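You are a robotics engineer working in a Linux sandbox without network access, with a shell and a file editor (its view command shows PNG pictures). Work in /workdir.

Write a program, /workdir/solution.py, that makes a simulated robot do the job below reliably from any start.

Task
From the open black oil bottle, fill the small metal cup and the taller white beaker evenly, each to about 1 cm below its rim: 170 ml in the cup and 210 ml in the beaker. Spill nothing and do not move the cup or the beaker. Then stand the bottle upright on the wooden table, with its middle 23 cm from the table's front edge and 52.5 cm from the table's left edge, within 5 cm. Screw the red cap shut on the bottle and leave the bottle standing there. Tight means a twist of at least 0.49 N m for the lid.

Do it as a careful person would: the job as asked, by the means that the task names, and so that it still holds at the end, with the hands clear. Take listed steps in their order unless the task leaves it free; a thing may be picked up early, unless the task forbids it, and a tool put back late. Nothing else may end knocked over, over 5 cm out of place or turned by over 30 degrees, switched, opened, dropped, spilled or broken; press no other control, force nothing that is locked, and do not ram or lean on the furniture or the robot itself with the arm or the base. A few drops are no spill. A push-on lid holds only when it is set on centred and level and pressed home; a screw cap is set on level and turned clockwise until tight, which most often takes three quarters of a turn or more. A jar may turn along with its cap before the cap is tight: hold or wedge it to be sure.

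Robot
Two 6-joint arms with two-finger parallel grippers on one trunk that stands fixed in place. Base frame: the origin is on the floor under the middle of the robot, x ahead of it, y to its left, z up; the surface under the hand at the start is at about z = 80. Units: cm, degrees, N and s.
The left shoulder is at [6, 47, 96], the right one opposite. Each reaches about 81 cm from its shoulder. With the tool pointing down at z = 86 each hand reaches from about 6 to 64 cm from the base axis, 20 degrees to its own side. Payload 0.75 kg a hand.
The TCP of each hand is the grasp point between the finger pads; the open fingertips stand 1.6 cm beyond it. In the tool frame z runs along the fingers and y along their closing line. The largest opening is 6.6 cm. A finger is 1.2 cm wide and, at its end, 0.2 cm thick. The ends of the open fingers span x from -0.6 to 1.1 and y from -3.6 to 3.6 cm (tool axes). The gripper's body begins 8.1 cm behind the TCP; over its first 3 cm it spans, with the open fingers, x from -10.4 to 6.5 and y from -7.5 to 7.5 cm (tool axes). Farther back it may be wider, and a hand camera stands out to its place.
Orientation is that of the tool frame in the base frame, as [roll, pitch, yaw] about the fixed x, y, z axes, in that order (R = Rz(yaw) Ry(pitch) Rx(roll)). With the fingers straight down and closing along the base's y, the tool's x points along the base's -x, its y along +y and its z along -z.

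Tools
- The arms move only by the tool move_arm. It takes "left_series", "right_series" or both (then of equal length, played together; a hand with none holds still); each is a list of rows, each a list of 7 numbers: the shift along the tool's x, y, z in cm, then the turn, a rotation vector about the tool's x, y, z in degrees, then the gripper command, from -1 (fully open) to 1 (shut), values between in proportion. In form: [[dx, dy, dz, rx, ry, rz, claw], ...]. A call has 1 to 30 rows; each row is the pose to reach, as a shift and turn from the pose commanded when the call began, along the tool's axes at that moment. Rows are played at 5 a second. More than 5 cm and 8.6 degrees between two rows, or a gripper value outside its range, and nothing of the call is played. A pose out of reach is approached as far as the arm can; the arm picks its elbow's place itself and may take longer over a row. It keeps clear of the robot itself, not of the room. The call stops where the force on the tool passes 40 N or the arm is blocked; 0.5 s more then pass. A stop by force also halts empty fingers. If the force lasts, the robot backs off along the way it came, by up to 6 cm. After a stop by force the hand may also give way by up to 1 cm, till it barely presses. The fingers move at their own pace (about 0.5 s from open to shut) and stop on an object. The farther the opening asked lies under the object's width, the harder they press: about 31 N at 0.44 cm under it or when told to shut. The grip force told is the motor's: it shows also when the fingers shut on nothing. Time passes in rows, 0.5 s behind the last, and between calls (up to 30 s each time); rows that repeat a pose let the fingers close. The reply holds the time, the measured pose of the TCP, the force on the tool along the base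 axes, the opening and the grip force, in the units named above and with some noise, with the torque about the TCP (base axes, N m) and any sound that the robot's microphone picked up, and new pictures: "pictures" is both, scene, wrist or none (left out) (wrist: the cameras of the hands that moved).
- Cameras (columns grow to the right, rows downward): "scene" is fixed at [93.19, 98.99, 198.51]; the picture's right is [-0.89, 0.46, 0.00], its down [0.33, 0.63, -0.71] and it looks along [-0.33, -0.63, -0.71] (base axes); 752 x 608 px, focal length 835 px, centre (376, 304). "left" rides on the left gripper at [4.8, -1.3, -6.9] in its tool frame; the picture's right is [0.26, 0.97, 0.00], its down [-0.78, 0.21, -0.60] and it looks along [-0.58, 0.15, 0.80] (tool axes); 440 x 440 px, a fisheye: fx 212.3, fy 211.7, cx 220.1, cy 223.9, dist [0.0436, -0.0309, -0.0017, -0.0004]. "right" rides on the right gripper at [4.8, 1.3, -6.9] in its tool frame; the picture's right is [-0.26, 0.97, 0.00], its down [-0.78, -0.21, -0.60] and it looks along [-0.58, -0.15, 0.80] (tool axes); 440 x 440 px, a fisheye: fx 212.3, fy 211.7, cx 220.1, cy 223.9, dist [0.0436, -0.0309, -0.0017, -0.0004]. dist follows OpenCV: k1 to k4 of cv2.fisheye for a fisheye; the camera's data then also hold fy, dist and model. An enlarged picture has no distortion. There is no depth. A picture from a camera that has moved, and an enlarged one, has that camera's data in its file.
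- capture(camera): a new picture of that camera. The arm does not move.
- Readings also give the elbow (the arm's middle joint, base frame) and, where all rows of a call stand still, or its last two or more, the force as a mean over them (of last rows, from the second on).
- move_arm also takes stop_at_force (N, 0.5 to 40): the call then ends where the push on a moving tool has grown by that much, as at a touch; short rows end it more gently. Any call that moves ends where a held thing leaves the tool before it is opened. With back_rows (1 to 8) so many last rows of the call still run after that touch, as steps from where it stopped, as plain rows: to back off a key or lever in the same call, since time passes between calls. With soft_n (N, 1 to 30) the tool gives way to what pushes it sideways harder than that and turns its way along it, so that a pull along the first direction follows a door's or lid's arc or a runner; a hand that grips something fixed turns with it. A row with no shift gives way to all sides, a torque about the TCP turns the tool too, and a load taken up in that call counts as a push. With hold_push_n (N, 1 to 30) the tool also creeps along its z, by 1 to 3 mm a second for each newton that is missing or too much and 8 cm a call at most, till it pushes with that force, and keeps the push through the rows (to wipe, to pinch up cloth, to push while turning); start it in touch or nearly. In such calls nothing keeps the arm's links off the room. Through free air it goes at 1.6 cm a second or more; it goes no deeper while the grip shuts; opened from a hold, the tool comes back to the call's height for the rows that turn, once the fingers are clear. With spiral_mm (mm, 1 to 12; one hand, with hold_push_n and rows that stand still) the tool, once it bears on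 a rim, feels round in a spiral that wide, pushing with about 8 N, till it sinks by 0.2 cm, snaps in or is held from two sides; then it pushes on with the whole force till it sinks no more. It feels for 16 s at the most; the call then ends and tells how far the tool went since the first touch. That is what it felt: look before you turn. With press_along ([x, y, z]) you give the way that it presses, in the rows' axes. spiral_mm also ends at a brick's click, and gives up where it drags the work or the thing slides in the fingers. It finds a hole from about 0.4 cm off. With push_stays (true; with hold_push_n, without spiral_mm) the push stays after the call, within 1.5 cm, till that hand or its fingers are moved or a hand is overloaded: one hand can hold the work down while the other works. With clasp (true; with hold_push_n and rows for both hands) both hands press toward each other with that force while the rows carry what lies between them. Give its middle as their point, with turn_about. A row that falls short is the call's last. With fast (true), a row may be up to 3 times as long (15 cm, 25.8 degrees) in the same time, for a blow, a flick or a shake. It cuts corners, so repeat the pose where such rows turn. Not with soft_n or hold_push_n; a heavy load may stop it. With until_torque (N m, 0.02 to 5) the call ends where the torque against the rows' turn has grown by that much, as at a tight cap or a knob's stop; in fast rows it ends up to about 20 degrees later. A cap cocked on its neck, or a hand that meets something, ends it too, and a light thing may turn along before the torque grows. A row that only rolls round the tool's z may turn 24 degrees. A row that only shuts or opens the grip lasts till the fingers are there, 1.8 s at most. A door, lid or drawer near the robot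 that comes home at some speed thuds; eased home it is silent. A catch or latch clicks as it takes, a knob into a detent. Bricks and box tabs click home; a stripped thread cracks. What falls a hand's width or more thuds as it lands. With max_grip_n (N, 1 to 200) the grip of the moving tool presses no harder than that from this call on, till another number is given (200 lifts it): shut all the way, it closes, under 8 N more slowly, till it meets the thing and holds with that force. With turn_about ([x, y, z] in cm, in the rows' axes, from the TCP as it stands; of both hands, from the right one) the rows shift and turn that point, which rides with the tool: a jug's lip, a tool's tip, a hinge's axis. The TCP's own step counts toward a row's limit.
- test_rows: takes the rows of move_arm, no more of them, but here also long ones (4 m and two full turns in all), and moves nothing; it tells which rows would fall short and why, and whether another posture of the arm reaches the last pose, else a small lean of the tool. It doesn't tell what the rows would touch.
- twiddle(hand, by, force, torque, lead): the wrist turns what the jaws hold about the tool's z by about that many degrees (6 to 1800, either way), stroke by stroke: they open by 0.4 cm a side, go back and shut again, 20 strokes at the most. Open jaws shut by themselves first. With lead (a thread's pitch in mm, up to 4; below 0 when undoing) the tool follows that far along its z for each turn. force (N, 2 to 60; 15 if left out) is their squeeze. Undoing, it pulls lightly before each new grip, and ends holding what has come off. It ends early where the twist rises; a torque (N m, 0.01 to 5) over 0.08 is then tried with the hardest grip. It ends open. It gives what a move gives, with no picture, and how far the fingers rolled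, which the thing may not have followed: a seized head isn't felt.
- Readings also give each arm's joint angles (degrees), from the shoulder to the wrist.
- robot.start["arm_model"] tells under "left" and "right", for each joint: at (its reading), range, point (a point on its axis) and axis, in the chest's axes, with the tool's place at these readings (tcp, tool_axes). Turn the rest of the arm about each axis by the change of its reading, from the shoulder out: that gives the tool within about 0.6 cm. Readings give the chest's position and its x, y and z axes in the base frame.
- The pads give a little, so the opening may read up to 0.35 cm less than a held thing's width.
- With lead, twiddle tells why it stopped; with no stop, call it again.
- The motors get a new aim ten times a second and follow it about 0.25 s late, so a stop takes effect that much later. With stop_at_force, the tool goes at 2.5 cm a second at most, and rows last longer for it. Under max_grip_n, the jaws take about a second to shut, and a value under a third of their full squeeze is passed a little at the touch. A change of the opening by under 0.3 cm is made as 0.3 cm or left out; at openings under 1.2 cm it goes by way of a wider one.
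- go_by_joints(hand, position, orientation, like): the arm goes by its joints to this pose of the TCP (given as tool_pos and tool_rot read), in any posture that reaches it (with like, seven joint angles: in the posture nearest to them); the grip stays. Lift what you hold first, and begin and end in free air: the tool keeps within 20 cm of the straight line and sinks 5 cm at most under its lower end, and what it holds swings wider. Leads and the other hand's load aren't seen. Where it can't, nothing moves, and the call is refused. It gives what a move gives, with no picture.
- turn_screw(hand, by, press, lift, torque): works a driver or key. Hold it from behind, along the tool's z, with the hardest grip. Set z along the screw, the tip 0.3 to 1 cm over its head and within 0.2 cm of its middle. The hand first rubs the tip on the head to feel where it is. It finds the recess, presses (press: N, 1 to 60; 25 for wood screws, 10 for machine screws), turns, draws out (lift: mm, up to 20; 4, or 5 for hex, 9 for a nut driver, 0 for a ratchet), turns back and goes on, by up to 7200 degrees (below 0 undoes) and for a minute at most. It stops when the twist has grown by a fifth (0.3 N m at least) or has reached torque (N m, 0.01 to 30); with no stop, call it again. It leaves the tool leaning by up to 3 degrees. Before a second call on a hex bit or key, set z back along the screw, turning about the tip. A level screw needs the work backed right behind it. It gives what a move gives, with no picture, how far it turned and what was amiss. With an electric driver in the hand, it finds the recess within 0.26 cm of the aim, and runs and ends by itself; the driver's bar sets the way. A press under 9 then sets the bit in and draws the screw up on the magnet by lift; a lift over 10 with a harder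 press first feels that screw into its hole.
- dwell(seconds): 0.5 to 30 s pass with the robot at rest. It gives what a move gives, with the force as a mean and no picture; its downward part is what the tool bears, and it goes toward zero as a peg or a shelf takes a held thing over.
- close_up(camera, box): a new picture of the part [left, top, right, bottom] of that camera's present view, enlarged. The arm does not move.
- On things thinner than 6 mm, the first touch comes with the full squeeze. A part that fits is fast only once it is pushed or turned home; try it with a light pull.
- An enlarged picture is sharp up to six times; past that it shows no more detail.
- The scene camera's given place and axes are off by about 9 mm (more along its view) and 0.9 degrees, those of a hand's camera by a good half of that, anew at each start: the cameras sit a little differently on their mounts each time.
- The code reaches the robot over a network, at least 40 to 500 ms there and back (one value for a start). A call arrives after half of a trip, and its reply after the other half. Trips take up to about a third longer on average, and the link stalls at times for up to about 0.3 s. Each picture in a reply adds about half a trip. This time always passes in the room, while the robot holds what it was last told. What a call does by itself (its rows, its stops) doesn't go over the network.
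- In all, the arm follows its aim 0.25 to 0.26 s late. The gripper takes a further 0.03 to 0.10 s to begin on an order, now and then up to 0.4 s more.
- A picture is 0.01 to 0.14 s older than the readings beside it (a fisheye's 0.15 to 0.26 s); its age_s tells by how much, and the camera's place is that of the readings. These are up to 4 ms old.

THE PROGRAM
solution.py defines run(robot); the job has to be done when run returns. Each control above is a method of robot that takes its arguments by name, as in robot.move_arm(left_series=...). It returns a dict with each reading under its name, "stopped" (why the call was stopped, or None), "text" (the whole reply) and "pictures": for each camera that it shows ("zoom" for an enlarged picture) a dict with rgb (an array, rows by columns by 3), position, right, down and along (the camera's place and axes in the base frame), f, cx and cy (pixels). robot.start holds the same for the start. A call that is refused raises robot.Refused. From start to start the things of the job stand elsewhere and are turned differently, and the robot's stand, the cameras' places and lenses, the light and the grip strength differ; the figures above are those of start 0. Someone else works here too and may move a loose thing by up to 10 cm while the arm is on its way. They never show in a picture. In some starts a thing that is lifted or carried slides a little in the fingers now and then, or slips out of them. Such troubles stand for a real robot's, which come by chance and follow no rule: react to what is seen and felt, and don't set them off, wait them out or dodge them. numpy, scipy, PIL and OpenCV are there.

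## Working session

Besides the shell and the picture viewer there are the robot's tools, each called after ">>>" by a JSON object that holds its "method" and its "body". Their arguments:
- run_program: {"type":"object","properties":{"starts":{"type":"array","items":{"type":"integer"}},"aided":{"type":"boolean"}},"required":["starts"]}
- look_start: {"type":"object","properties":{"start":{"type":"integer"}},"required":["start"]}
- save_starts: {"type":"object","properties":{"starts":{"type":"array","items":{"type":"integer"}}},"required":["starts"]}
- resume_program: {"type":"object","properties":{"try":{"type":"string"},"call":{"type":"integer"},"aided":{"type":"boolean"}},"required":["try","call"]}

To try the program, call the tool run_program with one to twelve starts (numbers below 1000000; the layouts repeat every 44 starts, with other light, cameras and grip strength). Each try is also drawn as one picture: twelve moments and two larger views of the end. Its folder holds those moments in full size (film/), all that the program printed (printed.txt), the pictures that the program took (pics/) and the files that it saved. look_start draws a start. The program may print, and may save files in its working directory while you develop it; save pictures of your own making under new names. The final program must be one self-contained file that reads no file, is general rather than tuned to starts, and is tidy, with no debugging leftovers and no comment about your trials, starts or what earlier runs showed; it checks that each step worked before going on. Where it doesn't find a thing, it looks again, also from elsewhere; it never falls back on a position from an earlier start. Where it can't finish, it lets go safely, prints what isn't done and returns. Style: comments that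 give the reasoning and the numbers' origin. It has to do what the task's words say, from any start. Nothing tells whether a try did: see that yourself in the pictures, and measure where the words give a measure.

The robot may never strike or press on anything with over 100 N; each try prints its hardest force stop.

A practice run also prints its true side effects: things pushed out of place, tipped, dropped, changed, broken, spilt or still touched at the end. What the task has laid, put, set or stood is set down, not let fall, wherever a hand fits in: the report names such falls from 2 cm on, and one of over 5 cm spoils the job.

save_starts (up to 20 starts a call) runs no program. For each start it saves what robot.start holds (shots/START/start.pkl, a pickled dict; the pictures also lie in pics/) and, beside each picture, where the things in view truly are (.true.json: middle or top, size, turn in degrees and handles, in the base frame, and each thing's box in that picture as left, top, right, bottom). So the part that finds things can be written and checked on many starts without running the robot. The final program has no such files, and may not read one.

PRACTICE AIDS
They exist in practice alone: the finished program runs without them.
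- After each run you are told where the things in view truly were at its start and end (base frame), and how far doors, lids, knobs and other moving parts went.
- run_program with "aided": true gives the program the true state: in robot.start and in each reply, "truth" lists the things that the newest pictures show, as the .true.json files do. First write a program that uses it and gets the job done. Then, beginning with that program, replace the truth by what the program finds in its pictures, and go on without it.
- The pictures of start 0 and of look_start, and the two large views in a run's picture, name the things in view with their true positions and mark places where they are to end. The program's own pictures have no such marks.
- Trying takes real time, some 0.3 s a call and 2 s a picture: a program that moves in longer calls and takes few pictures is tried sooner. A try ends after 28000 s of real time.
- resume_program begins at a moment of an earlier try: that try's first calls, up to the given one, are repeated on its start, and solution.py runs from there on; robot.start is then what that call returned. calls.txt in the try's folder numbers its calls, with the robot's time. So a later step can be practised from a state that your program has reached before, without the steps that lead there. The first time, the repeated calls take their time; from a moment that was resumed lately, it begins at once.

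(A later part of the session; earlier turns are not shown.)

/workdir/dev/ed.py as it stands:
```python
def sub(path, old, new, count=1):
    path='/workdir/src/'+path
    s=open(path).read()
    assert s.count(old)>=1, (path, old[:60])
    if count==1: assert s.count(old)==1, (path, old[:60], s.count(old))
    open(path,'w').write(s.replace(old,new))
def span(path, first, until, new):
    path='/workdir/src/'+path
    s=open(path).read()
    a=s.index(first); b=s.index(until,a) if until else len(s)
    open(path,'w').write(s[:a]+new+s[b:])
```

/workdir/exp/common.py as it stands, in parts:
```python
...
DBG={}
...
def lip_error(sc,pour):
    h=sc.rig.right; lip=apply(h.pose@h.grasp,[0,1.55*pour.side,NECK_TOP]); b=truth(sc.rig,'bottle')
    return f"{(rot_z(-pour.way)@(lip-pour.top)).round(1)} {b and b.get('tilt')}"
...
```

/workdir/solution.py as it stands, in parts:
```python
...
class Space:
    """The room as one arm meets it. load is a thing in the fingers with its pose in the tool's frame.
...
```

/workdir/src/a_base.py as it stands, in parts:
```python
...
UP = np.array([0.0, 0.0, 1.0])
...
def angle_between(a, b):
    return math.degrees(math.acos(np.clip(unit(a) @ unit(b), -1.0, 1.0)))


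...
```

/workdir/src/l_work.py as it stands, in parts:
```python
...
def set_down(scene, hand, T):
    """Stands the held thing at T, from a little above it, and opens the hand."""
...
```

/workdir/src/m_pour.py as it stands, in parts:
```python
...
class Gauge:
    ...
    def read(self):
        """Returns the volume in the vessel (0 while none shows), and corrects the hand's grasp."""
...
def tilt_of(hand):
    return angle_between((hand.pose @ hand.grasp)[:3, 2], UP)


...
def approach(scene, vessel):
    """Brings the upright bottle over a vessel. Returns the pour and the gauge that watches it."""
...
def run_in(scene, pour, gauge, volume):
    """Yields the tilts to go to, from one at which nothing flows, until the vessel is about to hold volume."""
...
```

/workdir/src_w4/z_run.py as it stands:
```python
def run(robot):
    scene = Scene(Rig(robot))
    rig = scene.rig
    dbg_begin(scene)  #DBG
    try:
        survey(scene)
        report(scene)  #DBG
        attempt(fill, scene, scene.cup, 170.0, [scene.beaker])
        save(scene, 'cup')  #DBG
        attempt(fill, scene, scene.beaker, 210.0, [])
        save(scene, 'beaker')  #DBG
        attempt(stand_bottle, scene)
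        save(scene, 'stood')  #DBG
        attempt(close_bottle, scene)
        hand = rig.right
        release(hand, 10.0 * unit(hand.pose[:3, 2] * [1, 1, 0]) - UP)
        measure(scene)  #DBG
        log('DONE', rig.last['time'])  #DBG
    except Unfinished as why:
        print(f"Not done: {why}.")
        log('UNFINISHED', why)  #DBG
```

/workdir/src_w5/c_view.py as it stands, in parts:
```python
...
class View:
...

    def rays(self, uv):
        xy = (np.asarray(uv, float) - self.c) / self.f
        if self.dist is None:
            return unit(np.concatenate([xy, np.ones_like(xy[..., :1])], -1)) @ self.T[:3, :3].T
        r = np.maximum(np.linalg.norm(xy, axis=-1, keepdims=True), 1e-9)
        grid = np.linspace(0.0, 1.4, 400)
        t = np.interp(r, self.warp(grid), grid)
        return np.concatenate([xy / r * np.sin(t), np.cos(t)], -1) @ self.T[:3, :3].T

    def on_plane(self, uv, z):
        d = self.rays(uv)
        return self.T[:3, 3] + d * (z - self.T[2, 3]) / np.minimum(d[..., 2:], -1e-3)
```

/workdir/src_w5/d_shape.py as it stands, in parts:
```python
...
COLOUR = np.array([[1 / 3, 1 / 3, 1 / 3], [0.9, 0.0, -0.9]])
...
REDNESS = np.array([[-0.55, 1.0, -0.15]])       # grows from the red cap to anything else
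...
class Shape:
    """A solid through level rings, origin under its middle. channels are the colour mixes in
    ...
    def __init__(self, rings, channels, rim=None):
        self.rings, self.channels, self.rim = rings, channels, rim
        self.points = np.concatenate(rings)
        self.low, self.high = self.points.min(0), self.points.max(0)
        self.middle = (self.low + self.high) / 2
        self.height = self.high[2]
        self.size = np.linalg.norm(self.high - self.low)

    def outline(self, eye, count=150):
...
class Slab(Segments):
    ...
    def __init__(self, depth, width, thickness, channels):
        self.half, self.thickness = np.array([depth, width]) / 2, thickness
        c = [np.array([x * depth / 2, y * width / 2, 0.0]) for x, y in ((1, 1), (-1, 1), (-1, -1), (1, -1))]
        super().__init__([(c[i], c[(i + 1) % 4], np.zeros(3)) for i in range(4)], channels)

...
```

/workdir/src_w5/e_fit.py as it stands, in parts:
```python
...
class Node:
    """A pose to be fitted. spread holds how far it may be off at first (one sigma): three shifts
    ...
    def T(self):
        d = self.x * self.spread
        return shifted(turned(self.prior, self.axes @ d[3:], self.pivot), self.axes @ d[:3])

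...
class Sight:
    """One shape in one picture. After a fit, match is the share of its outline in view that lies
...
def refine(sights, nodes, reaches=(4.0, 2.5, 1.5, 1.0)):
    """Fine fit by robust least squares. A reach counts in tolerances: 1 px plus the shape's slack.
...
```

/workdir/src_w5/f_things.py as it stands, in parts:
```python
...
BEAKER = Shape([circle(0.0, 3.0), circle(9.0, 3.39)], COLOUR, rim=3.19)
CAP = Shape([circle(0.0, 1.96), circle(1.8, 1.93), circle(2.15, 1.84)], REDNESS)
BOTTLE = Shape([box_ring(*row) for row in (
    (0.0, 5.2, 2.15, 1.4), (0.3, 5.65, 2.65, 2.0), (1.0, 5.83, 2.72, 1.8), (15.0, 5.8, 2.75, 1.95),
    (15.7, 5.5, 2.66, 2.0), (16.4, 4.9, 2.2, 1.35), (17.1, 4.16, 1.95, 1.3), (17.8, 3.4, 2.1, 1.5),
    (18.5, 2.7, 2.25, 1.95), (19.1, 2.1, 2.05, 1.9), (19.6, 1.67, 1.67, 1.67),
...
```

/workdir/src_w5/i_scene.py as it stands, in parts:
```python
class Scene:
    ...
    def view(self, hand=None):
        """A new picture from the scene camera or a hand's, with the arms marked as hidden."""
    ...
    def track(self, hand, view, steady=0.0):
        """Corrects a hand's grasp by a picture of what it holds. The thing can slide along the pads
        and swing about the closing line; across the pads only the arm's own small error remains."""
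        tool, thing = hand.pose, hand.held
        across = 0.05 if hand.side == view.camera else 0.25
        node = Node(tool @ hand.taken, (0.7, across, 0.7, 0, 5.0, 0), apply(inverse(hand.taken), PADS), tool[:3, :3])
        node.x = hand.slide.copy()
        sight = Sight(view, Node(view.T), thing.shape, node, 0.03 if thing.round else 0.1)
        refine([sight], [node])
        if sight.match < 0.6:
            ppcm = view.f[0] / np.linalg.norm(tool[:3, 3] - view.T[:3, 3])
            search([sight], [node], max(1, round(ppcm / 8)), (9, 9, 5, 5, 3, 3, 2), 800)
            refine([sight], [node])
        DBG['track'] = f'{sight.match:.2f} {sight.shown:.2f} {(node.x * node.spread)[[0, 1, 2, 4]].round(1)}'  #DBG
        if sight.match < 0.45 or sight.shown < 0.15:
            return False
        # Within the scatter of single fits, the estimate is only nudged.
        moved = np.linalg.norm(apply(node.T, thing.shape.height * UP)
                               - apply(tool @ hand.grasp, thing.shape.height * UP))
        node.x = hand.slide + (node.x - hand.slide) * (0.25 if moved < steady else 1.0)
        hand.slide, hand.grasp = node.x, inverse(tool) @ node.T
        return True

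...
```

```bash
cd /workdir && cat src/l_work.py src/z_run.py
```

```text
# ---------------------------------------------------------------------------------------------
# Going, looking, taking and setting down
# ---------------------------------------------------------------------------------------------

def attempt(step, *arguments, tries=6):
    """Does a step, anew after each setback. A step plans from whatever state it finds."""
    for _ in range(tries):
        try:
            return step(*arguments)
        except Setback as setback:
            why = setback
            log('SETBACK', step.__name__, why)  #DBG
    raise Unfinished(str(why))


def watch(scene, view=None):
    if moved := scene.update(view):
        raise Setback(f"the {moved[0].name} is not where it was")


def go_along(hand, path, **options):
    stopped = hand.go(path, **options)
    check_hold(hand)
    if stopped:
        raise Setback(f"the {hand.side} arm stopped: {stopped}")
    if gap(hand.pose, hand.kin.chain(path[-1])[2])[0] > 4.0:
        raise Setback(f"the {hand.side} arm doesn't get where it should go")


def travel(scene, hand, postures):
    """Goes to the first of the postures to which there is a way, and returns its number. Things
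    may be moved meanwhile, so it looks after each leg, and legs are short near the things."""
    space = Space(scene, hand, hand.opening, hand.held and (hand.held, hand.grasp))
    for number, goal in enumerate(postures):
        if way := space.route(hand.joints, goal):
            break
    else:
        raise Setback(f"the {hand.side} arm finds no way")
    log('travel', hand.side, number, len(way), goal.round())  #DBG
    hand.touching = False
    while way:
        hand.synchronise()
        tools = np.array([hand.kin.chain(q)[2][:3, 3] for q in [hand.joints] + way])
        length = np.cumsum(np.linalg.norm(np.diff(tools, axis=0), axis=1))
        near = np.array([space.nearest_thing(q) for q in way]) < 10.0
        n = max(1, int(np.argmax(np.append((length > 14.0) & near, True))))
        go_along(hand, way[:n])
        way = way[n:]
        watch(scene)
    return number


def park(scene, hand):
    """Takes a hand, with what it holds, to its own side, where it hides least from the scene camera."""
    rig, options = scene.rig, []
    space = Space(scene, hand, hand.opening, hand.held and (hand.held, hand.grasp))
    sights = np.array([apply(t.T, t.shape.middle) for t in scene.standing()] + [scene.goal + 20.0 * UP]
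                      + list(apply(scene.table, grid([-22, 0, 20], [-35, -20, -5, 10], 3.0)).reshape(-1, 3)))
    for outward in (-20.0, 5.0, 30.0):
        az = outward * np.sign(hand.kin.shoulder[1])
        R = tool_axes(az, 70.0)
        if hand.held:
            R = rot_z(az - azimuth(hand.pose[:3, 2])) @ hand.pose[:3, :3]
        T = pose(R, hand.kin.shoulder + 27.0 * heading(az) + 40.0 * UP + hand.kin.hand * R[:, 2] * [1, 1, 1])
        for (q,), _ in space.paths([T], 2.0):
            seen = in_sight(scene.camera[:3, 3], sights, space.balls(q))
            options.append((seen - abs(outward - 5.0) / 500 - effort(hand.joints, q) / 5000, q))
    postures = [q for _, q in sorted(options, key=lambda o: -o[0])]
    if not postures or effort(hand.joints, postures[0]) > 10.0:
        travel(scene, hand, postures)


def lookouts(scene, hand, target, other=None):
    """(grade, posture) from which a hand's camera has a point in view beyond the fingers."""
    space, found = Space(scene, hand, other=other), []
    for pitch, distance in ((75, 30), (60, 22), (60, 34), (45, 28), (45, 42), (36, 36), (36, 50), (45, 54)):
        for skew in (0, -20, 20, -40, 40, -70, 70):
            R = tool_axes(azimuth(target - hand.kin.shoulder) + skew, pitch)
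            found += [(grade - effort(hand.joints, q) / 500 - max(0, distance - 34) / 50, q)
                      for (q,), grade in space.paths([pose(R, target - distance * R[:, 2])], 4.0)]
    return sorted(found, key=lambda f: -f[0])


def look_at(scene, hand, target):
    """Takes a hand to where it sees a point, and calibrates it there. Returns whether it could."""
    postures = [q for _, q in lookouts(scene, hand, target)[:4]]
    if postures:
        travel(scene, hand, postures)
    return bool(postures) and scene.fix(hand)


def locate(scene, needed):
    """Sees to it that the places of the needed things are known: by the scene camera, then with
    the arms out of its way, then by the hands' cameras from several sides."""
    def lost():
        return [t for t in needed if t.T is None]

    scene.update()
    hands = [h for h in scene.rig.hands[::-1] if not h.touching]
    for hand in hands:
        if lost():
            park(scene, hand)
    spots = apply(scene.table, [[-18, 5, 0], [-15, -25, 0], [10, -20, 0], [8, 8, 0]])
    for hand in hands:
        if lost() and not hand.held:
            for spot in spots:
                if lost() and look_at(scene, hand, spot):
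                    scene.update(scene.view(hand))
            park(scene, hand)
    if lost():
        raise Unfinished(f"the {lost()[0].name} is not to be seen standing on the table")


def survey(scene):
    """Finds the table and the things, and calibrates the arms."""
    rig = scene.rig
    for hand in rig.hands:
        hand.synchronise((0.0, 4.0, 8.0))
        any(scene.fit_mount(hand) for _ in range(3))
    if not scene.find_table():      # the arms may hide it: draw them up and back
        for hand in rig.hands:
            hand.jump(np.array([0.0, -35.0, 100.0, 0.0, 90.0, 0.0]))
        if not scene.find_table():
            raise Unfinished("the table is not to be seen")
    scene.update()
    for hand in rig.hands:
        spots = (scene.goal + [0, y, 0] for y in (0.0, -15.0, 15.0))
        if not scene.fix(hand) and not any(attempt(look_at, scene, hand, spot) for spot in spots):
            raise Unfinished(f"the {hand.side} hand's camera doesn't make out the table")


def sight(scene, hand, thing):
    """Where a standing thing is by the hand's own camera, which is what counts for that hand."""
    scene.fix(hand)
    view = scene.view(hand)
    if thing.round:
        view = scene.close_view(view, thing, thing.T, 0.6)
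    else:
        scene.hide_things(view, thing, thing.T)
    T, seen = scene.fit(view, thing, thing.T, 0.5, 2.5)
    log('sight', thing.name, round(seen.match, 2), round(seen.shown, 2), (T - thing.T)[:2, 3].round(2), round(gap(T, thing.T)[1], 1))  #DBG
    if seen.match < 0.5 or seen.shown < 0.25 or gap(T, thing.T)[0] > 1.5:
        thing.T = None
        raise Setback(f"the {hand.side} hand doesn't see the {thing.name} where it was")
    return T


def lift_height(hand, q):
    """How high to lift a thing off the table. What the shoulder can't lift is only eased, and slides."""
    return np.interp(hand.kin.burden(q, hand.load) - EASY_BURDEN, [0.0, 0.08], [2.0, 0.5])


def take(scene, hand, thing, ways, lift=True):
    """Takes a standing thing by the first of the ways (grade, grasp, postures) that can be reached,
    and lifts it a little."""
    if hand.claw != OPEN:
        hand.grip(OPEN, 2)
    grasp = ways[travel(scene, hand, [path[-1] for _, _, path in ways])][1]
    T = sight(scene, hand, thing)
    at, entry = T @ grasp.tool, T[:3, :3] @ grasp.entry
    hand.settle(shifted(at, -0.8 * entry))
    watch(scene)
    stopped = hand.move(at, speed=5.0) or hand.settle(at, 0.2)
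    st(hand, 'at', thing)  #DBG
    if not stopped:
        hand.grip(SHUT, 4)
    st(hand, 'shut', thing)  #DBG
    if stopped or abs(hand.opening - grasp.width) > 0.45:
        release(hand, entry)
        thing.T = None
        raise Setback(f"the fingers did not close well on the {thing.name}")
    # Closing centres the thing between the pads and squares it to them; the rest stays as it was.
    off = inverse(hand.pose) @ at
    hand.hold(thing, pose(rot_y(vec_of(off[:3, :3])[1]), off[:3, 3] * [1, 0, 1]) @ inverse(grasp.tool))
    if lift:
        height = lift_height(hand, hand.joints)
        for _ in range(3):
            if hand.move(shifted(at, height * UP), speed=3.0) or hand.pose[2, 3] > at[2, 3] + height - 0.7:
                break
    st(hand, 'lifted', thing)  #DBG
    check_hold(hand)


def check_hold(hand):
    if hand.held and hand.opening < hand.width - 0.6:
        thing = hand.let_go()
        thing.T = None
        raise Setback(f"the {thing.name} slipped out of the fingers")


def check_grasp(scene, hand):
    """Looks how the held thing lies in the fingers now."""
    check_hold(hand)
    T = hand.pose @ hand.grasp
    view = scene.rig.zoom(scene.view(), hand.held.corners(T), 0.15)
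    scene.hide_arms(view, apply(T, hand.held.shape.middle), loads=False)
    scene.hide_things(view, hand.held, T)
    scene.track(hand, view)
    log('track', DBG['track'])  #DBG


def release(hand, entry=None):
    """Opens the hand and draws it back, the way it came in or else along its fingers."""
    hand.touching = True
    here = hand.pose
    hand.let_go()
    entry = 9.0 * here[:3, 2] - UP if entry is None else entry
    out = hand.kin.follow(hand.joints, line(here, shifted(here, -entry), 1.0))
    out = out or hand.kin.follow(hand.joints, line(here, shifted(here, 5.0 * UP), 1.0))
    if out:
        hand.drive(out, speed=5.0)
    hand.touching = False


def set_down(scene, hand, T):
    """Stands the held thing at T, from a little above it, and opens the hand."""
    thing, above = hand.held, shifted(T @ inverse(hand.grasp), 1.2 * UP)
    hand.move(above, speed=5.0)
    hand.settle(above, 0.3)
    check_hold(hand)
    sunk = hand.lower(above, 4.0, 0.9)
    st(hand, f'down {sunk:.2f}', thing)  #DBG
    if sunk > 3.8:
        hand.touching = False
        raise Setback(f"the {thing.name} doesn't meet the table")
    hand.let_go()
    thing.T = T


def put_down(scene, hand, near):
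    """Stands what a hand holds on the free spot of the table that is nearest to a point."""
    thing = hand.held
    space = Space(scene, hand, hand.opening, (thing, hand.grasp))
    spots = apply(scene.table, grid(np.arange(-22, 23, 5.5), np.arange(-44, 45, 5.5), 0.0)).reshape(-1, 3)
    for place in sorted([near, *spots], key=lambda p: np.linalg.norm(p - near)):
        options = [(grade - effort(hand.joints, path[0]) / 1000, T, path[0])
                   for T in (pose(rot_z(yaw), place) for yaw in range(0, 360, 20))
                   for path, grade in space.paths([shifted(T, h * UP) @ inverse(hand.grasp) for h in (8, 3)], 2.0)]
        if options := sorted((o for o in options if o[0] > 0.3), key=lambda o: -o[0])[:4]:
            T = options[travel(scene, hand, [q for _, _, q in options])][1]
            if thing is scene.bottle:
                check_grasp(scene, hand)
            set_down(scene, hand, T)
            release(hand)
            return
    raise Unfinished(f"there is no free spot for the {thing.name}")


def shift_bottle(scene, holds):
    """Sets the bottle where the right hand can take it by one of the holds."""
    bottle = scene.bottle
    options = handovers(scene, holds)
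    if not options:
        raise Unfinished("no hand finds a way to take the bottle")
    grade, hand, grasp, path, B = options[0]
    log('handover', round(grade, 2), hand.side, grasp.hold, B[:2, 3], azimuth(B[:3, 0]))  #DBG
    park(scene, scene.rig.other(hand))
    take(scene, hand, bottle, [(grade, grasp, path)])
    for _ in range(6):      # at full reach the joints' friction can pass for a touch and stop the arm
        tools = [shifted(T, (TABLE_Z - T[2, 3]) * UP) @ inverse(hand.grasp)
                 for T in line(hand.pose @ hand.grasp, B, 1.0, 2.0)]
        low = hand.kin.follow(hand.joints, tools) or []
        carry = hand.kin.follow(hand.joints, [shifted(T, lift_height(hand, q) * UP) for T, q in zip(tools, low)])
        if not carry or not hand.drive(carry, speed=6.0, spin=20.0):
            break
    st(hand, 'carried', bottle)  #DBG
    check_grasp(scene, hand)
    here = hand.pose @ hand.grasp
    B = pose(rot_z(azimuth(here[:3, 0])), [*here[:2, 3], TABLE_Z])
    set_down(scene, hand, B)
    release(hand, B[:3, :3] @ grasp.entry)
    if hand is scene.rig.left:
        park(scene, hand)
    bottle.T = None


def hold_bottle(scene, vessels):
    """Gets the bottle into the right hand, by a hold that serves for these vessels and for standing it."""
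    left, hand, bottle = scene.rig.left, scene.rig.right, scene.bottle
    for carrier in scene.rig.hands:
        check_hold(carrier)
        if carrier.held is bottle:
            slid, swung = gap(inverse(carrier.taken), inverse(carrier.grasp))
            if carrier is left or abs(carrier.width - BODY_WIDTH) > 0.45 or slid > 2.5 or swung > 15.0:
                put_down(scene, carrier, bottle.place)
    for shifts in range(4):
        if hand.held:
            return
        locate(scene, [bottle, scene.cup, scene.beaker])
        grades = {hold: hold_grade(scene, hold, vessels) for hold in BODY_HOLDS}
        holds = [hold for hold in BODY_HOLDS if grades[hold] > max(-2.0, max(grades.values()) - 0.2)]
        if not holds:
            raise Unfinished("the right arm can't reach to pour or to stand the bottle")
        ways = reachable(scene, hand, bottle, bottle.T, body_grasps(holds), NOBODY)
        ways = sorted((way for way in ways if way[0] > (-1.0 if shifts > 1 else 0.2)
                       and hand.kin.burden(way[2][0], bottle.weight) < EASY_BURDEN + 0.03),
                      key=lambda way: -grades[way[1].hold] - 0.5 * way[0])
        log('holds', {k: round(v, 2) for k, v in grades.items()}, [(round(w[0], 2), w[1].hold) for w in ways])  #DBG
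        if ways:
            park(scene, left)
            take(scene, hand, bottle, ways[:4])
        else:
            locate(scene, [thing for thing in scene.things if thing is not left.held])
            shift_bottle(scene, holds)
    if not hand.held:
        raise Unfinished("the right hand finds no way to take the bottle")


# ---------------------------------------------------------------------------------------------
# The job
# ---------------------------------------------------------------------------------------------

def free_hand(scene, hand):
    """Sets down or lets go of what a hand holds, and takes the hand out of the way."""
    check_hold(hand)
    if hand.held and not hand.touching:
        put_down(scene, hand, scene.goal if hand.held is scene.bottle else hand.held.place)
    elif hand.touching or hand.claw != OPEN:
        release(hand)
    park(scene, hand)


def faults(scene):
    """What the last readings of the levels and a last look at the table show to be amiss."""
    scene.update()
    found = [f"the {vessel.name} holds about {vessel.filled:.0f} ml instead of {vessel.wanted:.0f}"
             for vessel in (scene.cup, scene.beaker) if abs(vessel.filled - vessel.wanted) > 15.0]
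    if scene.bottle not in scene.standing() or np.linalg.norm(scene.bottle.place - scene.goal) > 5.0:
        found.append("the bottle is not seen standing at its place")
    if not scene.capped:
        found.append("the cap is not seen on the bottle")
    return found


def run(robot):
    scene, undone = Scene(Rig(robot)), []
    dbg_begin(scene)  #DBG
    try:
        survey(scene)
        report(scene)  #DBG
        attempt(locate, scene, [scene.cup, scene.beaker])
        first, second = pouring_order(scene)
        attempt(fill, scene, first, [second])
        save(scene, 'first')  #DBG
        attempt(fill, scene, second, [])
        save(scene, 'second')  #DBG
        attempt(stand_bottle, scene)
        save(scene, 'stood')  #DBG
        attempt(close_bottle, scene)
    except (Unfinished, robot.Refused) as why:
        undone.append(f"{why}; the job ended there")
        log('UNFINISHED', why)  #DBG
    if scene.table is not None:
        for hand in (scene.rig.left, scene.rig.right):      # the right one steadies the bottle to the last
            try:
                attempt(free_hand, scene, hand)
            except (Unfinished, robot.Refused) as why:
                undone.append(f"the {hand.side} hand is not clear: {why}")
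        undone += faults(scene)
        measure(scene)  #DBG
    for fault in undone:
        print(f"Not done: {fault}.")
    if not undone:
        print("Cup and beaker are filled, and the bottle stands at its place with the cap tight.")
    log('END', undone)  #DBG
```

```bash
cd /workdir && cat src/m_pour.py exp/common.py dev/lint.py dev/ed.py
```

```text
# ---------------------------------------------------------------------------------------------
# Pouring
# ---------------------------------------------------------------------------------------------

def far_wall(view, vessel):
    """The inner wall that faces the camera, unrolled: the rows' heights from the rim down, the
    colours, and which of them are in view."""
    eye, height = view.T[:3, 3] - vessel.place, vessel.shape.height
    z = np.arange(height - 0.2, 0.6, -0.03)
    around = np.array([heading(azimuth(-eye) + a) for a in range(-72, 73, 3)])
    points = vessel.radius(z)[:, None, None] * around + z[:, None, None] * UP
    at_rim = points + (eye - points) * ((height - z) / (eye[2] - z))[:, None, None]
    uv = view.project(points + vessel.place)
    seen = view.usable(uv) & (np.linalg.norm(at_rim[..., :2], axis=2) < vessel.wide - 0.15)
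    return z, sample(cv2.GaussianBlur(view.pixels, (0, 0), 0.8), uv), seen


def blueness(colours):
    return (colours[..., 2] + 2) / (colours[..., :2].mean(2) + 2)


def oil_level(z, colours, seen, dry):
    """The height of the oil on an unrolled wall, or 0 while none shows. dry is the dry wall's share
    of blue. At the oil's edge the brightness drops by 5 % or more from row to row, elsewhere on the
    wall by 2 % at most; and below the edge the oil takes out the blue, except where it mirrors a lamp."""
    wet = (blueness(colours) < 0.85 * dry) & seen
    drop = -ndimage.gaussian_filter1d(np.log(colours.mean(2) + 2), 2.0, axis=0, order=1, mode="nearest")
    whole = ndimage.minimum_filter1d(seen, 7, axis=0, mode="nearest")
    step = np.array([np.median(row[ok]) if ok.sum() > 4 else 0.0 for row, ok in zip(drop, whole)])
    for i in np.flatnonzero((step > 0.028) & (step == ndimage.maximum_filter1d(step, 15))):
        if wet[i:i + 50].sum() > 0.25 * seen[i:i + 50].sum():
            DBG['step'] = step[i], step[:max(1, i - 12)].max(), wet[i:i + 50].sum() / seen[i:i + 50].sum()  #DBG
            return z[i]
    DBG['step'] = 0, step.max(), 0  #DBG
    # Without a clear edge, the level is what parts the wall best into dry above and wet below.
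    below = np.cumsum((2 * wet.sum(1) - seen.sum(1))[::-1])[::-1]
    return z[below.argmax()] if below.max() > 100 else 0.0


class Gauge:
    """Watches a pour through the scene camera or the left hand's: the vessel, the bottle above
    it and the level, all in one enlarged picture."""

    def __init__(self, scene, vessel, hand):
        self.scene, self.vessel = scene, vessel
        self.whole = scene.view(hand)
        self.turn = 1.0 if hand else 0.15   # how far the camera may point otherwise than thought

    def read(self):
        """Returns the volume in the vessel (0 while none shows), and corrects the hand's grasp."""
        scene, vessel, hand = self.scene, self.vessel, self.scene.rig.right
        check_hold(hand)
        bottle = hand.pose @ hand.grasp
        shoulder = apply(bottle, box_ring(14.0, 5.8, 2.75, 1.9, 2))
        view = scene.rig.zoom(self.whole, np.concatenate([vessel.corners(), shoulder]), 0.05)
        scene.hide_arms(view, vessel.top, loads=False)
        bare = view.copy()
        scene.hide_things(view, vessel, vessel.T)
        hide_shape(view, BOTTLE, bottle, 5)
        # The camera is turned to fit the vessel, so that bottle and vessel are right to each other.
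        camera = Node(view.T, (0, 0, 0) + (self.turn,) * 3)
        sight = Sight(view, camera, vessel.shape, Node(vessel.T), 0.03)
        search([sight], [camera], 2, (9, 5, 5, 3, 3, 2), 300)
        refine([sight], [camera])
        if sight.match < 0.45 or sight.shown < 0.25:
            vessel.T = None
            raise Setback(f"the {vessel.name} is not to be seen under the bottle")
        bare.T = view.T
        scene.track(hand, bare, 0.7)
        hide_shape(view, BOTTLE, hand.pose @ hand.grasp, 4)
        z, colours, seen = far_wall(view, vessel)
        dump('wall', vessel.name, view.camera, z, colours, seen)  #DBG
        if seen[(z > z[0] - 2.0) & (z < z[0] - 0.5)].sum(1).min() < 7:
            raise Setback(f"the inside of the {vessel.name} is hidden")
        dry = vessel.dry.setdefault(view.camera, np.median(blueness(colours)[:20][seen[:20]]))
        level = oil_level(z, colours, seen, dry)
        DBG['g'] = f'v {sight.match:.2f} {sight.shown:.2f} b {DBG.get("track")} depth {vessel.shape.height - level:.2f}'  #DBG
        return vessel.volume(level) if level else 0.0


def tilt_of(hand):
    return angle_between((hand.pose @ hand.grasp)[:3, 2], UP)


def tilt_to(hand, pour, end, spin):
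    """Turns the bottle about its lip to a tilt. Returns why the arm stopped, or None."""
    start = tilt_of(hand)
    tilts = np.linspace(start, end, 2 + int(abs(end - start) / 2.5))[1:]
    bottles = [pour.bottle(t, np.interp(t, Pour.TILTS, pour.heights)) for t in tilts]
    path = hand.kin.follow(hand.joints, [B @ inverse(hand.grasp) for B in bottles])
    return hand.drive(path or [pour.posture(t) for t in tilts], spin=spin)


def approach(scene, vessel):
    """Brings the upright bottle over a vessel. Returns the pour and the gauge that watches it."""
    rig = scene.rig
    # A pour that the scene camera can watch saves bringing the left hand, and is worth 0.5 more.
    options = sorted(pours(scene, vessel, rig.right.grasp), key=lambda o: -o[0] - 0.5 * (o[2] >= 0.45))
    log('pours', vessel.name, [(round(g, 2), p.way, p.side, round(s, 2), round(p.heights[17], 1), round(p.strain, 2)) for g, p, s in options[:4]])  #DBG
    space = Space(scene, rig.right, BODY_WIDTH, (scene.bottle, rig.right.grasp))
    for grade, pour, seen in options[:10]:
        if seen >= 0.45:
            plain = [p for g, p, s in options if s >= 0.45 and grade - 0.3 < g <= grade][:6]
            park(scene, rig.left)
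            return plain[travel(scene, rig.right, [p.path[0] for p in plain])], Gauge(scene, vessel, None)
        swept = np.concatenate([space.balls(q) for q in pour.path[::3]])
        posts = [(ease + 2.0 * shown, q) for ease, q in lookouts(scene, rig.left, vessel.top, swept)
                 if (shown := pour.seen_from((rig.left.kin.chain(q)[2] @ rig.left.mount)[:3, 3], space)) >= 0.45]
        log('posts', [round(p[0], 2) for p in posts])  #DBG
        if posts:
            park(scene, rig.left)
            travel(scene, rig.right, [pour.path[0]])
            travel(scene, rig.left, [q for _, q in sorted(posts, key=lambda p: -p[0])[:4]])
            scene.fix(rig.left)
            return pour, Gauge(scene, vessel, rig.left)
    if not options:
        raise Unfinished(f"there is no way to pour into the {vessel.name}")
    # The arm is slimmer than its balls, so the scene camera may yet see enough; the gauge tells.
    pour = max(options, key=lambda o: o[2] + 0.2 * o[0])[1]
    park(scene, rig.left)
    travel(scene, rig.right, [pour.path[0]])
    return pour, Gauge(scene, vessel, None)


# Measured by pouring with a steady tilt: each degree brings some 38 ml more above the lip, and
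# E ml above the lip run out at E * E / 770 ml/s.
ML_PER_DEGREE, OUTFLOW = 38.0, 770.0


def run_in(scene, pour, gauge, volume):
    """Yields the tilts to go to, from one at which nothing flows, until the vessel is about to hold volume."""
    hand, history, tilt = scene.rig.right, [], scene.dry_tilt
    while tilt < Pour.TILTS[-1]:
        yield tilt
        now = gauge.read()
        history.append((scene.rig.last["time"], now))
        shown = [h for h in history[-3:] if h[1] > 0]
        cycle = history[-1][0] - history[-2][0] if len(history) > 1 else 2.5
        flow = max(0.0, np.polyfit(*zip(*shown), 1)[0]) if len(shown) > 1 else 0.0
        log(f'  tilt {tilt:.2f}/{angle_between((hand.pose @ hand.grasp)[:3, 2], UP):.2f} V {now:.0f} Q {flow:.1f}', DBG['g'], lip_error(scene, pour))  #DBG
        # What is on its way, and what runs until the bottle is back, makes some 1.5 s of flow.
        if now + flow * (1.5 + 0.5 * cycle) >= volume - 1.0:
            scene.dry_tilt = max(scene.dry_tilt, tilt - 3.0)
            return
        step = 0.2 * cycle      # while nothing shows: the flow then never passes 8 ml/s
        if len(shown) > 1:
            wanted = np.clip((volume - now) / (4.0 + 2.0 * cycle), 1.5, 6.0)
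            more = math.sqrt(wanted * OUTFLOW) - math.sqrt(flow * OUTFLOW)
            step = np.clip((0.5 * more + flow * cycle) / ML_PER_DEGREE, -0.5, step)
        tilt += step
    raise Unfinished("the bottle is empty")


def fill(scene, vessel, later):
    """Fills a vessel to within 6 ml of what it should hold; later are the vessels still to come."""
    hand, bottle = scene.rig.right, scene.bottle
    hold_bottle(scene, [vessel] + later)
    locate(scene, [scene.cup, scene.beaker])
    pour, gauge = approach(scene, vessel)

    def turn(to, spin):
        if stopped := tilt_to(hand, pour, to, spin):
            raise Setback(f"the right arm stopped: {stopped}")

    try:
        # Before the bottle comes close to the vessel, both are checked once more.
        turn(45.0, 18.0)
        watch(scene)
        check_grasp(scene, hand)
        turn(scene.dry_tilt - 4.0, 18.0)
        for _ in range(4):
            for to in run_in(scene, pour, gauge, vessel.wanted):
                turn(to, 8.0)
            turn(tilt_of(hand) - 7.0, 25.0)
            scene.rig.call("dwell", seconds=2.5)    # the stream ends, the last drops fall
            now = gauge.read()
            log('settled', vessel.name, round(now, 1), DBG['g'])  #DBG
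            hand.load = bottle.weight = bottle.weight - OIL_DENSITY * (now - vessel.filled)
            vessel.filled = now
            if now > vessel.wanted - 6.0:
                break
    finally:
        # Whatever has happened, the stream must end while the lip is still over the vessel.
        if hand.held and tilt_of(hand) > scene.dry_tilt - 2.0:
            tilt_to(hand, pour, scene.dry_tilt - 6.0, 25.0)
            scene.rig.call("dwell", seconds=2.5)
        for spin in (20.0, 10.0, 10.0, 10.0):
            if not hand.held or not tilt_to(hand, pour, 0.0, spin):
                break


import pickle,time,base64,zlib
LOG=open('log.txt','w')
np.set_printoptions(suppress=True, linewidth=200, legacy='1.25')
DBG={}
NAMES={'bottle':'bottle','cup':'cup','beaker':'beaker','cap':'lid'}
def log(*a):
    rig=DBG.get('rig')
    print(f"[{CALLS[0]} {rig.last['time'] if rig else 0:.0f}]",*a,file=LOG,flush=True)
def truth(rig, name):
    return rig.__dict__.get('known', {}).get(name)
def tpos(rig, name):
    t = truth(rig, name)
    return None if t is None else np.array(t.get('centre', t.get('top')))
def frame_off(sc):
    tt=truth(sc.rig,'table')
    return sc.table[:3,3]-tt['top'] if tt and sc.table is not None else np.zeros(3)
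def st(h,tag,thing=None):
    rig=h.rig
    b=truth(rig,NAMES[thing.name]) if thing else {}
    log(tag,h.side[0],'tcp',h.pose[:3,3].round(2),'op',h.opening,h.reading('grasp_force'),*[v for k,v in (b or {}).items() if k not in('name','size','box','foot_top_z')], rig.last['stopped'] or '')
def report(sc):
    rig=sc.rig; off=frame_off(sc); log('off',off.round(2),'cam',sc.camera[:3,3].round(),[h.errors.round(1) for h in rig.hands])
    for t in sc.things:
        p=tpos(rig,NAMES[t.name])
        log(t.name,None if t.T is None else t.place[:2].round(2),None if p is None or t.T is None else (t.place-off-p)[:2].round(2), '' if t.round or t.T is None or p is None else round(wrap(azimuth(t.T[:3,0])-truth(rig,'bottle')['yaw'],180),1))
def lip_error(sc,pour):
    h=sc.rig.right; lip=apply(h.pose@h.grasp,[0,1.55*pour.side,NECK_TOP]); b=truth(sc.rig,'bottle')
    return f"{(rot_z(-pour.way)@(lip-pour.top)).round(1)} {b and b.get('tilt')}"
WALLS=open('walls.pkl','wb')
def dump(*a):
    pickle.dump((CALLS[0],)+tuple(x.astype(np.float16) if isinstance(x,np.ndarray) and x.dtype==np.float32 else x for x in a),WALLS);WALLS.flush()
CALLS=[0]
_call=Rig.call
def _counted(self,name,**a):
    r=_call(self,name,**a); CALLS[0]+=1
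    known=self.__dict__.setdefault('known',{})
    for t in r.get('truth') or []:
        for n in ('bottle','cup','beaker','lid','wooden table'):
            if n in t['name'] and t['name'].split()[-1]==n.split()[-1]:
                n=n.split()[-1]; old=known.get(n); known[n]=t
                sc=DBG.get('scene'); held=[NAMES[h.held.name] for h in self.hands if h.held]
                if old and 'centre' in t and n not in held and not old.get('held') and np.linalg.norm(np.subtract(t['centre'],old['centre']))>0.6: log('   TRUTH moved',n,old['centre'],t['centre'],t.get('yaw'),t.get('tilt'),[h.pose[:3,3].round() for h in self.hands])
                t['held']=n in held
    extra=[x for x in r['text'].split('\n') if x and 'joints allow' not in x and 'stops so far' not in x and x!=r.get('stopped') and not x.startswith(('left_','right_','time','chest','left joints','truth','picture','Picture'))] if name not in('capture','close_up') else []
    if extra or r.get('stopped'): log('   TEXT',name,r.get('stopped'),[e[:200] for e in extra])
    return r
Rig.call=_counted
def dbg_begin(sc):
    DBG['rig']=sc.rig;DBG['scene']=sc
def save(sc,tag,**extra):
    rig=sc.rig; rig.call('dwell',seconds=0.5)
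    light=lambda d:{k:v for k,v in d.items() if k!='pictures'}
    start=light(rig.robot.start); start['pictures']={s:{**rig.robot.start['pictures'][s],'rgb':np.zeros((8,8,3),np.uint8)} for s in('left','right')}
    d=dict(start=start,last=light(rig.last),call=CALLS[0],scene={k:v for k,v in sc.__dict__.items() if not isinstance(v,(Rig,Thing)) and k!='things'},things=[{k:t.__dict__[k] for k in('T','dry','weight','filled') if k in t.__dict__} for t in sc.things],extra=extra,known=rig.__dict__.get('known',{}),
      hands=[{k:(v.name if k=='held' and v else v) for k,v in h.__dict__.items() if k not in('rig','kin','nominal')} for h in rig.hands])
    open(f'ck_{tag}_{CALLS[0]}.txt','w').write("CHECKPOINT="+repr(base64.b64encode(zlib.compress(pickle.dumps(d))))+"\n"); log('saved',tag,CALLS[0])
def restore(robot):
    d=pickle.loads(zlib.decompress(base64.b64decode(CHECKPOINT)))
    class Old: start=d['start']
    rig=Rig(Old); rig.last=d['last']; rig.known=d['known']; CALLS[0]=d['call']
    class Proxy:
        start=d['start']
        def __getattr__(s,n): return getattr(robot,n)
    rig.robot=Proxy(); sc=Scene(rig); sc.__dict__.update(d['scene'])
    for t,T in zip(sc.things,d['things']): t.__dict__.update(T)
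    for h,s in zip(rig.hands,d['hands']):
        h.__dict__.update(s); h.kin=h.nominal.moved(h.errors[:6],h.errors[6:]); h.held=getattr(sc,s['held']) if s['held'] else None
    dbg_begin(sc)
    return sc

def measure(sc):
    out=[]
    for v in (sc.cup,sc.beaker):
        view=sc.close_view(sc.view(),v,v.T)
        cam=Node(view.T,(0,0,0,0.15,0.15,0.15)); s=Sight(view,cam,v.shape,Node(v.T),0.03); search([s],[cam],2,(9,5,5,3,3,2),300); refine([s],[cam])
        z,c,seen=far_wall(view,v); dump('wall',v.name,'scene',z,c,seen); l=oil_level(z,c,seen,v.dry.get('scene',0.8))
        out.append(f'{v.name} depth {v.shape.height-l:.2f} V {v.volume(l):.0f} (match {s.match:.2f} seen {seen[10:60].mean():.2f})')
    log('MEASURE',*out); print(*out)

MOVES=open('moves.txt','w')
def trace(h,part):
    q=h.read_joints; c=h.nominal.follow(q,part[-1:])
    print(CALLS[0],h.side[0],len(part),'q',q.round(1),'cmd-q',c and (c[0]-q).round(1),'F',h.reading('wrist_force'),'M',h.reading('torque'),'op',h.opening,'STOP' if h.rig.last['stopped'] else '',file=MOVES,flush=True)
import ast,sys,builtins,symtable,re
f=sys.argv[1] if len(sys.argv)>1 else '/workdir/solution.py'
src=open(f).read(); top=symtable.symtable(src,f,'exec')
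glob={s.get_name() for s in top.get_symbols() if s.is_assigned() or s.is_imported() or s.is_namespace()}
used=set()
def walk(t):
    for s in t.get_symbols():
        if s.is_referenced() and (s.is_global() or t is top):
            used.add(s.get_name())
            if s.get_name() not in glob and not hasattr(builtins,s.get_name()): print('undefined',s.get_name(),'in',t.get_name())
        if t is not top and t.get_type()=='function' and s.is_local() and not s.is_referenced() and s.get_name() not in('_','self') and not any(s.get_name() in c.get_identifiers() for c in t.get_children()): print('unused local',s.get_name(),'in',t.get_name())
    for c in t.get_children(): walk(c)
walk(top)
print('unused globals',sorted(glob-used-{'run'}))
tree=ast.parse(src)
attrs={n.attr for n in ast.walk(tree) if isinstance(n,ast.Attribute) and isinstance(n.ctx,ast.Load)}
print('unused methods',[m.name for c in tree.body if isinstance(c,ast.ClassDef) for m in c.body if isinstance(m,ast.FunctionDef) and m.name not in attrs and not m.name.startswith('__')])
print('unread attrs',sorted({n.attr for n in ast.walk(tree) if isinstance(n,ast.Attribute) and isinstance(n.ctx,ast.Store)}-attrs))
# argument counts of plain calls
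defs={n.name:n for n in tree.body if isinstance(n,ast.FunctionDef)}
for c in tree.body:
    if isinstance(c,ast.ClassDef):
        for m in c.body:
            if isinstance(m,ast.FunctionDef) and m.name=='__init__': defs[c.name]=m
for n in ast.walk(tree):
    if isinstance(n,ast.Call) and isinstance(n.func,ast.Name) and n.func.id in defs and not any(isinstance(a,ast.Starred) for a in n.args):
        a=defs[n.func.id].args; names=[x.arg for x in a.args if x.arg!='self']; need=len(names)-len(a.defaults)
        kw=[k.arg for k in n.keywords]
        if (len(n.args)>len(names) and not a.vararg) or any(x not in kw for x in names[len(n.args):need]) or (not a.kwarg and any(k not in names+[x.arg for x in a.kwonlyargs] for k in kw)): print('bad call',n.func.id,'line',n.lineno)
def sub(path, old, new, count=1):
    path='/workdir/src/'+path
    s=open(path).read()
    assert s.count(old)>=1, (path, old[:60])
    if count==1: assert s.count(old)==1, (path, old[:60], s.count(old))
    open(path,'w').write(s.replace(old,new))
def span(path, first, until, new):
    path='/workdir/src/'+path
    s=open(path).read()
    a=s.index(first); b=s.index(until,a) if until else len(s)
    open(path,'w').write(s[:a]+new+s[b:])
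```

```bash
cd /workdir && cp -r src src_w6 && cat > /tmp/e1.py <<'EOF'
exec(open('/workdir/dev/ed.py').read())
sub('f_things.py','''REDNESS)
BOTTLE =''','''REDNESS)
# In the hand the cap's top may glare white, and what lies behind it may be of any colour.
HELD_CAP = Shape(CAP.rings, np.concatenate([REDNESS, COLOUR * [[0.4], [1.0]]]))
BOTTLE =''')
sub('i_scene.py','''        sight = Sight(view, Node(view.T), thing.shape, node, 0.03 if thing.round else 0.1)
        refine([sight], [node])
        if sight.match < 0.6:''','''        shape, slack = (HELD_CAP, 0.03) if thing is self.cap else (BOTTLE, 0.1)
        sight = Sight(view, Node(view.T), shape, node, slack)
        refine([sight], [node])
        if sight.match < 0.6:''')
sub('c_view.py','''
    def on_plane(self, uv, z):
        d = self.rays(uv)
        return self.T[:3, 3] + d * (z - self.T[2, 3]) / np.minimum(d[..., 2:], -1e-3)
''','')
sub('d_shape.py','''        self.size = np.linalg.norm(self.high - self.low)
''','')
sub('d_shape.py','''        self.half, self.thickness = np.array([depth, width]) / 2, thickness
''','''        self.thickness = thickness
''')
sub('l_work.py',' * R[:, 2] * [1, 1, 1])',' * R[:, 2])')
EOF
python3 /tmp/e1.py
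cat > final.sh <<'EOF'
#!/bin/bash
# the file to hand in: no debugging lines, no helpers
cd /workdir
cat src/[a-y]_*.py src/z_run.py | grep -v '#DBG' > ${1:-solution.py}
echo >> ${1:-solution.py}
python3 - ${1:-solution.py} <<'PY'
import sys,re
p=sys.argv[1]; s=open(p).read().rstrip('\n')+'\n'; open(p,'w').write(s); compile(s,p,'exec'); print(len(s.splitlines()),'lines, longest',max(map(len,s.splitlines())))
PY
python3 dev/lint.py ${1:-solution.py}
EOF
chmod +x final.sh; ./final.sh /tmp/final.py; awk 'length>110' /tmp/final.py | wc -l;  awk 'length>100' /tmp/final.py | wc -l
./build.sh exp/common.py src/z_run.py
sed -i "s/^MIX={'red':REDNESS,.*/MIX={'held':HELD_CAP.channels,/; s/^ 'both'.*/ /; s/^ 'rg'.*/ }/" dev/t_cap2.py; python3 dev/t_cap2.py runs/036_start* runs/035_start{452,483,20} 2>&1 | tail -14
```

```text
2446 lines, longest 117
unused local q1 in solve
unused local pitch in solve
unused local r1 in solve
unused local r2 in solve
unused local s in solve
unused local .0 in genexpr
unused local eye in visible
unused local depth in __init__
unused local width in __init__
unused local c in __init__
unused local .0 in genexpr
unused local .0 in genexpr
unused local disc in edge_maps
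unused local .0 in genexpr
unused local times in drive
undefined self in top
unused local .0 in genexpr
unused local .0 in genexpr
unused local .0 in genexpr
unused local balls in nearest_thing
unused local tool in free
unused local pitch in cap_grasps
unused local tilt in posture
unused local far in seen_from
unused local .0 in genexpr
unused local inward in stands
unused local .0 in genexpr
unused local .0 in genexpr
unused local .0 in genexpr
unused local .0 in genexpr
unused local others in handovers
unused local T in handovers
unused local rig in park
unused local .0 in genexpr
unused local .0 in genexpr
unused local .0 in genexpr
unused local scene in set_down
unused local space in put_down
unused local .0 in genexpr
unused local .0 in genexpr
unused local vessels in hold_bottle
unused local .0 in genexpr
unused local pour in tilt_to
unused local space in approach
unused local grade in approach
unused local shown in approach
unused local pour in run_in
unused local hand in run_in
unused local .0 in genexpr
unused local down in turn
unused globals []
unused methods ['rays']
unread attrs []
10
99
2570 solution.py
_start441 held 1.00/-0.4
_start443 held 1.00/-0.7
_start447 held 1.00/-0.1
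_start453 held 1.00/-0.5
_start465 held 1.00/-1.1
_start468 held 1.00/+0.0
_start470 held 0.99/+3.0
_start477 held 1.00/-0.3
_start452 held 1.00/-8.0
_start483 held 0.99/-0.5
5_start20 held 1.00/-0.5
```

```bash
cd /workdir && cat > /tmp/e2.py <<'EOF'
exec(open('/workdir/dev/ed.py').read())
sub('f_things.py','COLOUR * [[0.4], [1.0]]]))','COLOUR[1:]]))')
span('c_view.py','''
    def rays(self, uv):''',None,'\n\n')
sub('l_work.py','def set_down(scene, hand, T):','def set_down(hand, T):')
sub('l_work.py','set_down(scene, hand, ','set_down(hand, ',0)
sub('n_cap.py','set_down(scene, hand, ','set_down(hand, ',0)
sub('l_work.py','    rig, options = scene.rig, []\n    space = Space(scene, hand, hand.opening, hand.held and (hand.held, hand.grasp))\n    sights','    space, options = Space(scene, hand, hand.opening, hand.held and (hand.held, hand.grasp)), []\n    sights')
EOF
python3 /tmp/e2.py; python3 -m pyflakes --version 2>&1 | head -1
cat > dev/lint.py <<'EOF'
import ast,sys,builtins
f=sys.argv[1] if len(sys.argv)>1 else '/workdir/solution.py'
src=open(f).read(); tree=ast.parse(src)
def names(n,ctx): return {x.id for x in ast.walk(n) if isinstance(x,ast.Name) and isinstance(x.ctx,ctx)}
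glob=set()
for n in tree.body:
    if isinstance(n,(ast.FunctionDef,ast.ClassDef)): glob.add(n.name)
    elif isinstance(n,(ast.Import,ast.ImportFrom)): glob|={(a.asname or a.name) for a in n.names}
    elif isinstance(n,ast.Assign):
        for t in n.targets: glob|=names(t,ast.Store)
used=names(tree,ast.Load)
print('unused globals',sorted(glob-used-{'run'}))
funcs=[n for n in tree.body if isinstance(n,ast.FunctionDef)]+[m for c in tree.body if isinstance(c,ast.ClassDef) for m in c.body if isinstance(m,ast.FunctionDef)]
for fn in funcs:
    args={a.arg for x in ast.walk(fn) if isinstance(x,ast.arguments) for a in x.args+x.kwonlyargs+[y for y in(x.vararg,x.kwarg) if y]}
    inner={x.name for x in ast.walk(fn) if isinstance(x,(ast.FunctionDef,ast.ExceptHandler)) and x is not fn and x.name}
    local=names(fn,ast.Store)|args|inner; load=names(fn,ast.Load)
    for v in sorted(local-load-{'_','self'}): print('unused local',v,'in',fn.name)
    for v in sorted(load-local-glob):
        if not hasattr(builtins,v): print('undefined',v,'in',fn.name)
attrs={n.attr for n in ast.walk(tree) if isinstance(n,ast.Attribute) and isinstance(n.ctx,ast.Load)}
print('unused methods',[m.name for c in tree.body if isinstance(c,ast.ClassDef) for m in c.body if isinstance(m,ast.FunctionDef) and m.name not in attrs and not m.name.startswith('__')])
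print('unread attrs',sorted({n.attr for n in ast.walk(tree) if isinstance(n,ast.Attribute) and isinstance(n.ctx,ast.Store)}-attrs))
defs={n.name:n for n in tree.body if isinstance(n,ast.FunctionDef)}
for c in tree.body:
    if isinstance(c,ast.ClassDef):
        for m in c.body:
            if isinstance(m,ast.FunctionDef) and m.name=='__init__': defs[c.name]=m
for n in ast.walk(tree):
    if isinstance(n,ast.Call) and isinstance(n.func,ast.Name) and n.func.id in defs and not any(isinstance(a,ast.Starred) for a in n.args):
        a=defs[n.func.id].args; nm=[x.arg for x in a.args if x.arg!='self']; need=len(nm)-len(a.defaults)
        kw=[k.arg for k in n.keywords]
        if (len(n.args)>len(nm) and not a.vararg) or any(x not in kw for x in nm[len(n.args):need]) or (not a.kwarg and any(k not in nm+[x.arg for x in a.kwonlyargs] for k in kw)): print('bad call',n.func.id,'line',n.lineno)
EOF
./final.sh /tmp/final.py; ./build.sh exp/common.py src/z_run.py; python3 dev/lint.py | head
```

```text
python3.13: No module named pyflakes
2436 lines, longest 117
unused globals []
unused local hand in run_in
unused local pour in run_in
unused local eye in visible
unused methods []
unread attrs []
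2560 solution.py
unused globals ['restore', 'time']
unused local sc in _counted
unused local __getattr__ in restore
unused local start in restore
undefined CHECKPOINT in restore
undefined Old in restore
undefined Proxy in restore
unused local eye in visible
unused methods []
unread attrs ['known']
```

```bash
cd /workdir && cat > /tmp/e3.py <<'EOF'
exec(open('/workdir/dev/ed.py').read())
sub('m_pour.py','def run_in(scene, pour, gauge, volume):','def run_in(scene, gauge, volume):')
sub('m_pour.py','    hand, history, tilt = scene.rig.right, [], scene.dry_tilt\n','    history, tilt = [], scene.dry_tilt\n')
sub('m_pour.py',"{angle_between((hand.pose @ hand.grasp)[:3, 2], UP):.2f}","{tilt_of(scene.rig.right):.2f}")
sub('m_pour.py',"lip_error(scene, pour))","lip_error(scene, DBG['pour']))")
sub('m_pour.py',"run_in(scene, pour, gauge, vessel.wanted)","run_in(scene, gauge, vessel.wanted)")
sub('m_pour.py',"    pour, gauge = approach(scene, vessel)\n","    pour, gauge = approach(scene, vessel)\n    DBG['pour'] = pour  #DBG\n")
EOF
python3 /tmp/e3.py; ./final.sh /tmp/final.py; ./build.sh exp/common.py src/z_run.py
```

```text
2436 lines, longest 117
unused globals []
unused local eye in visible
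unused methods []
unread attrs []
2561 solution.py
```

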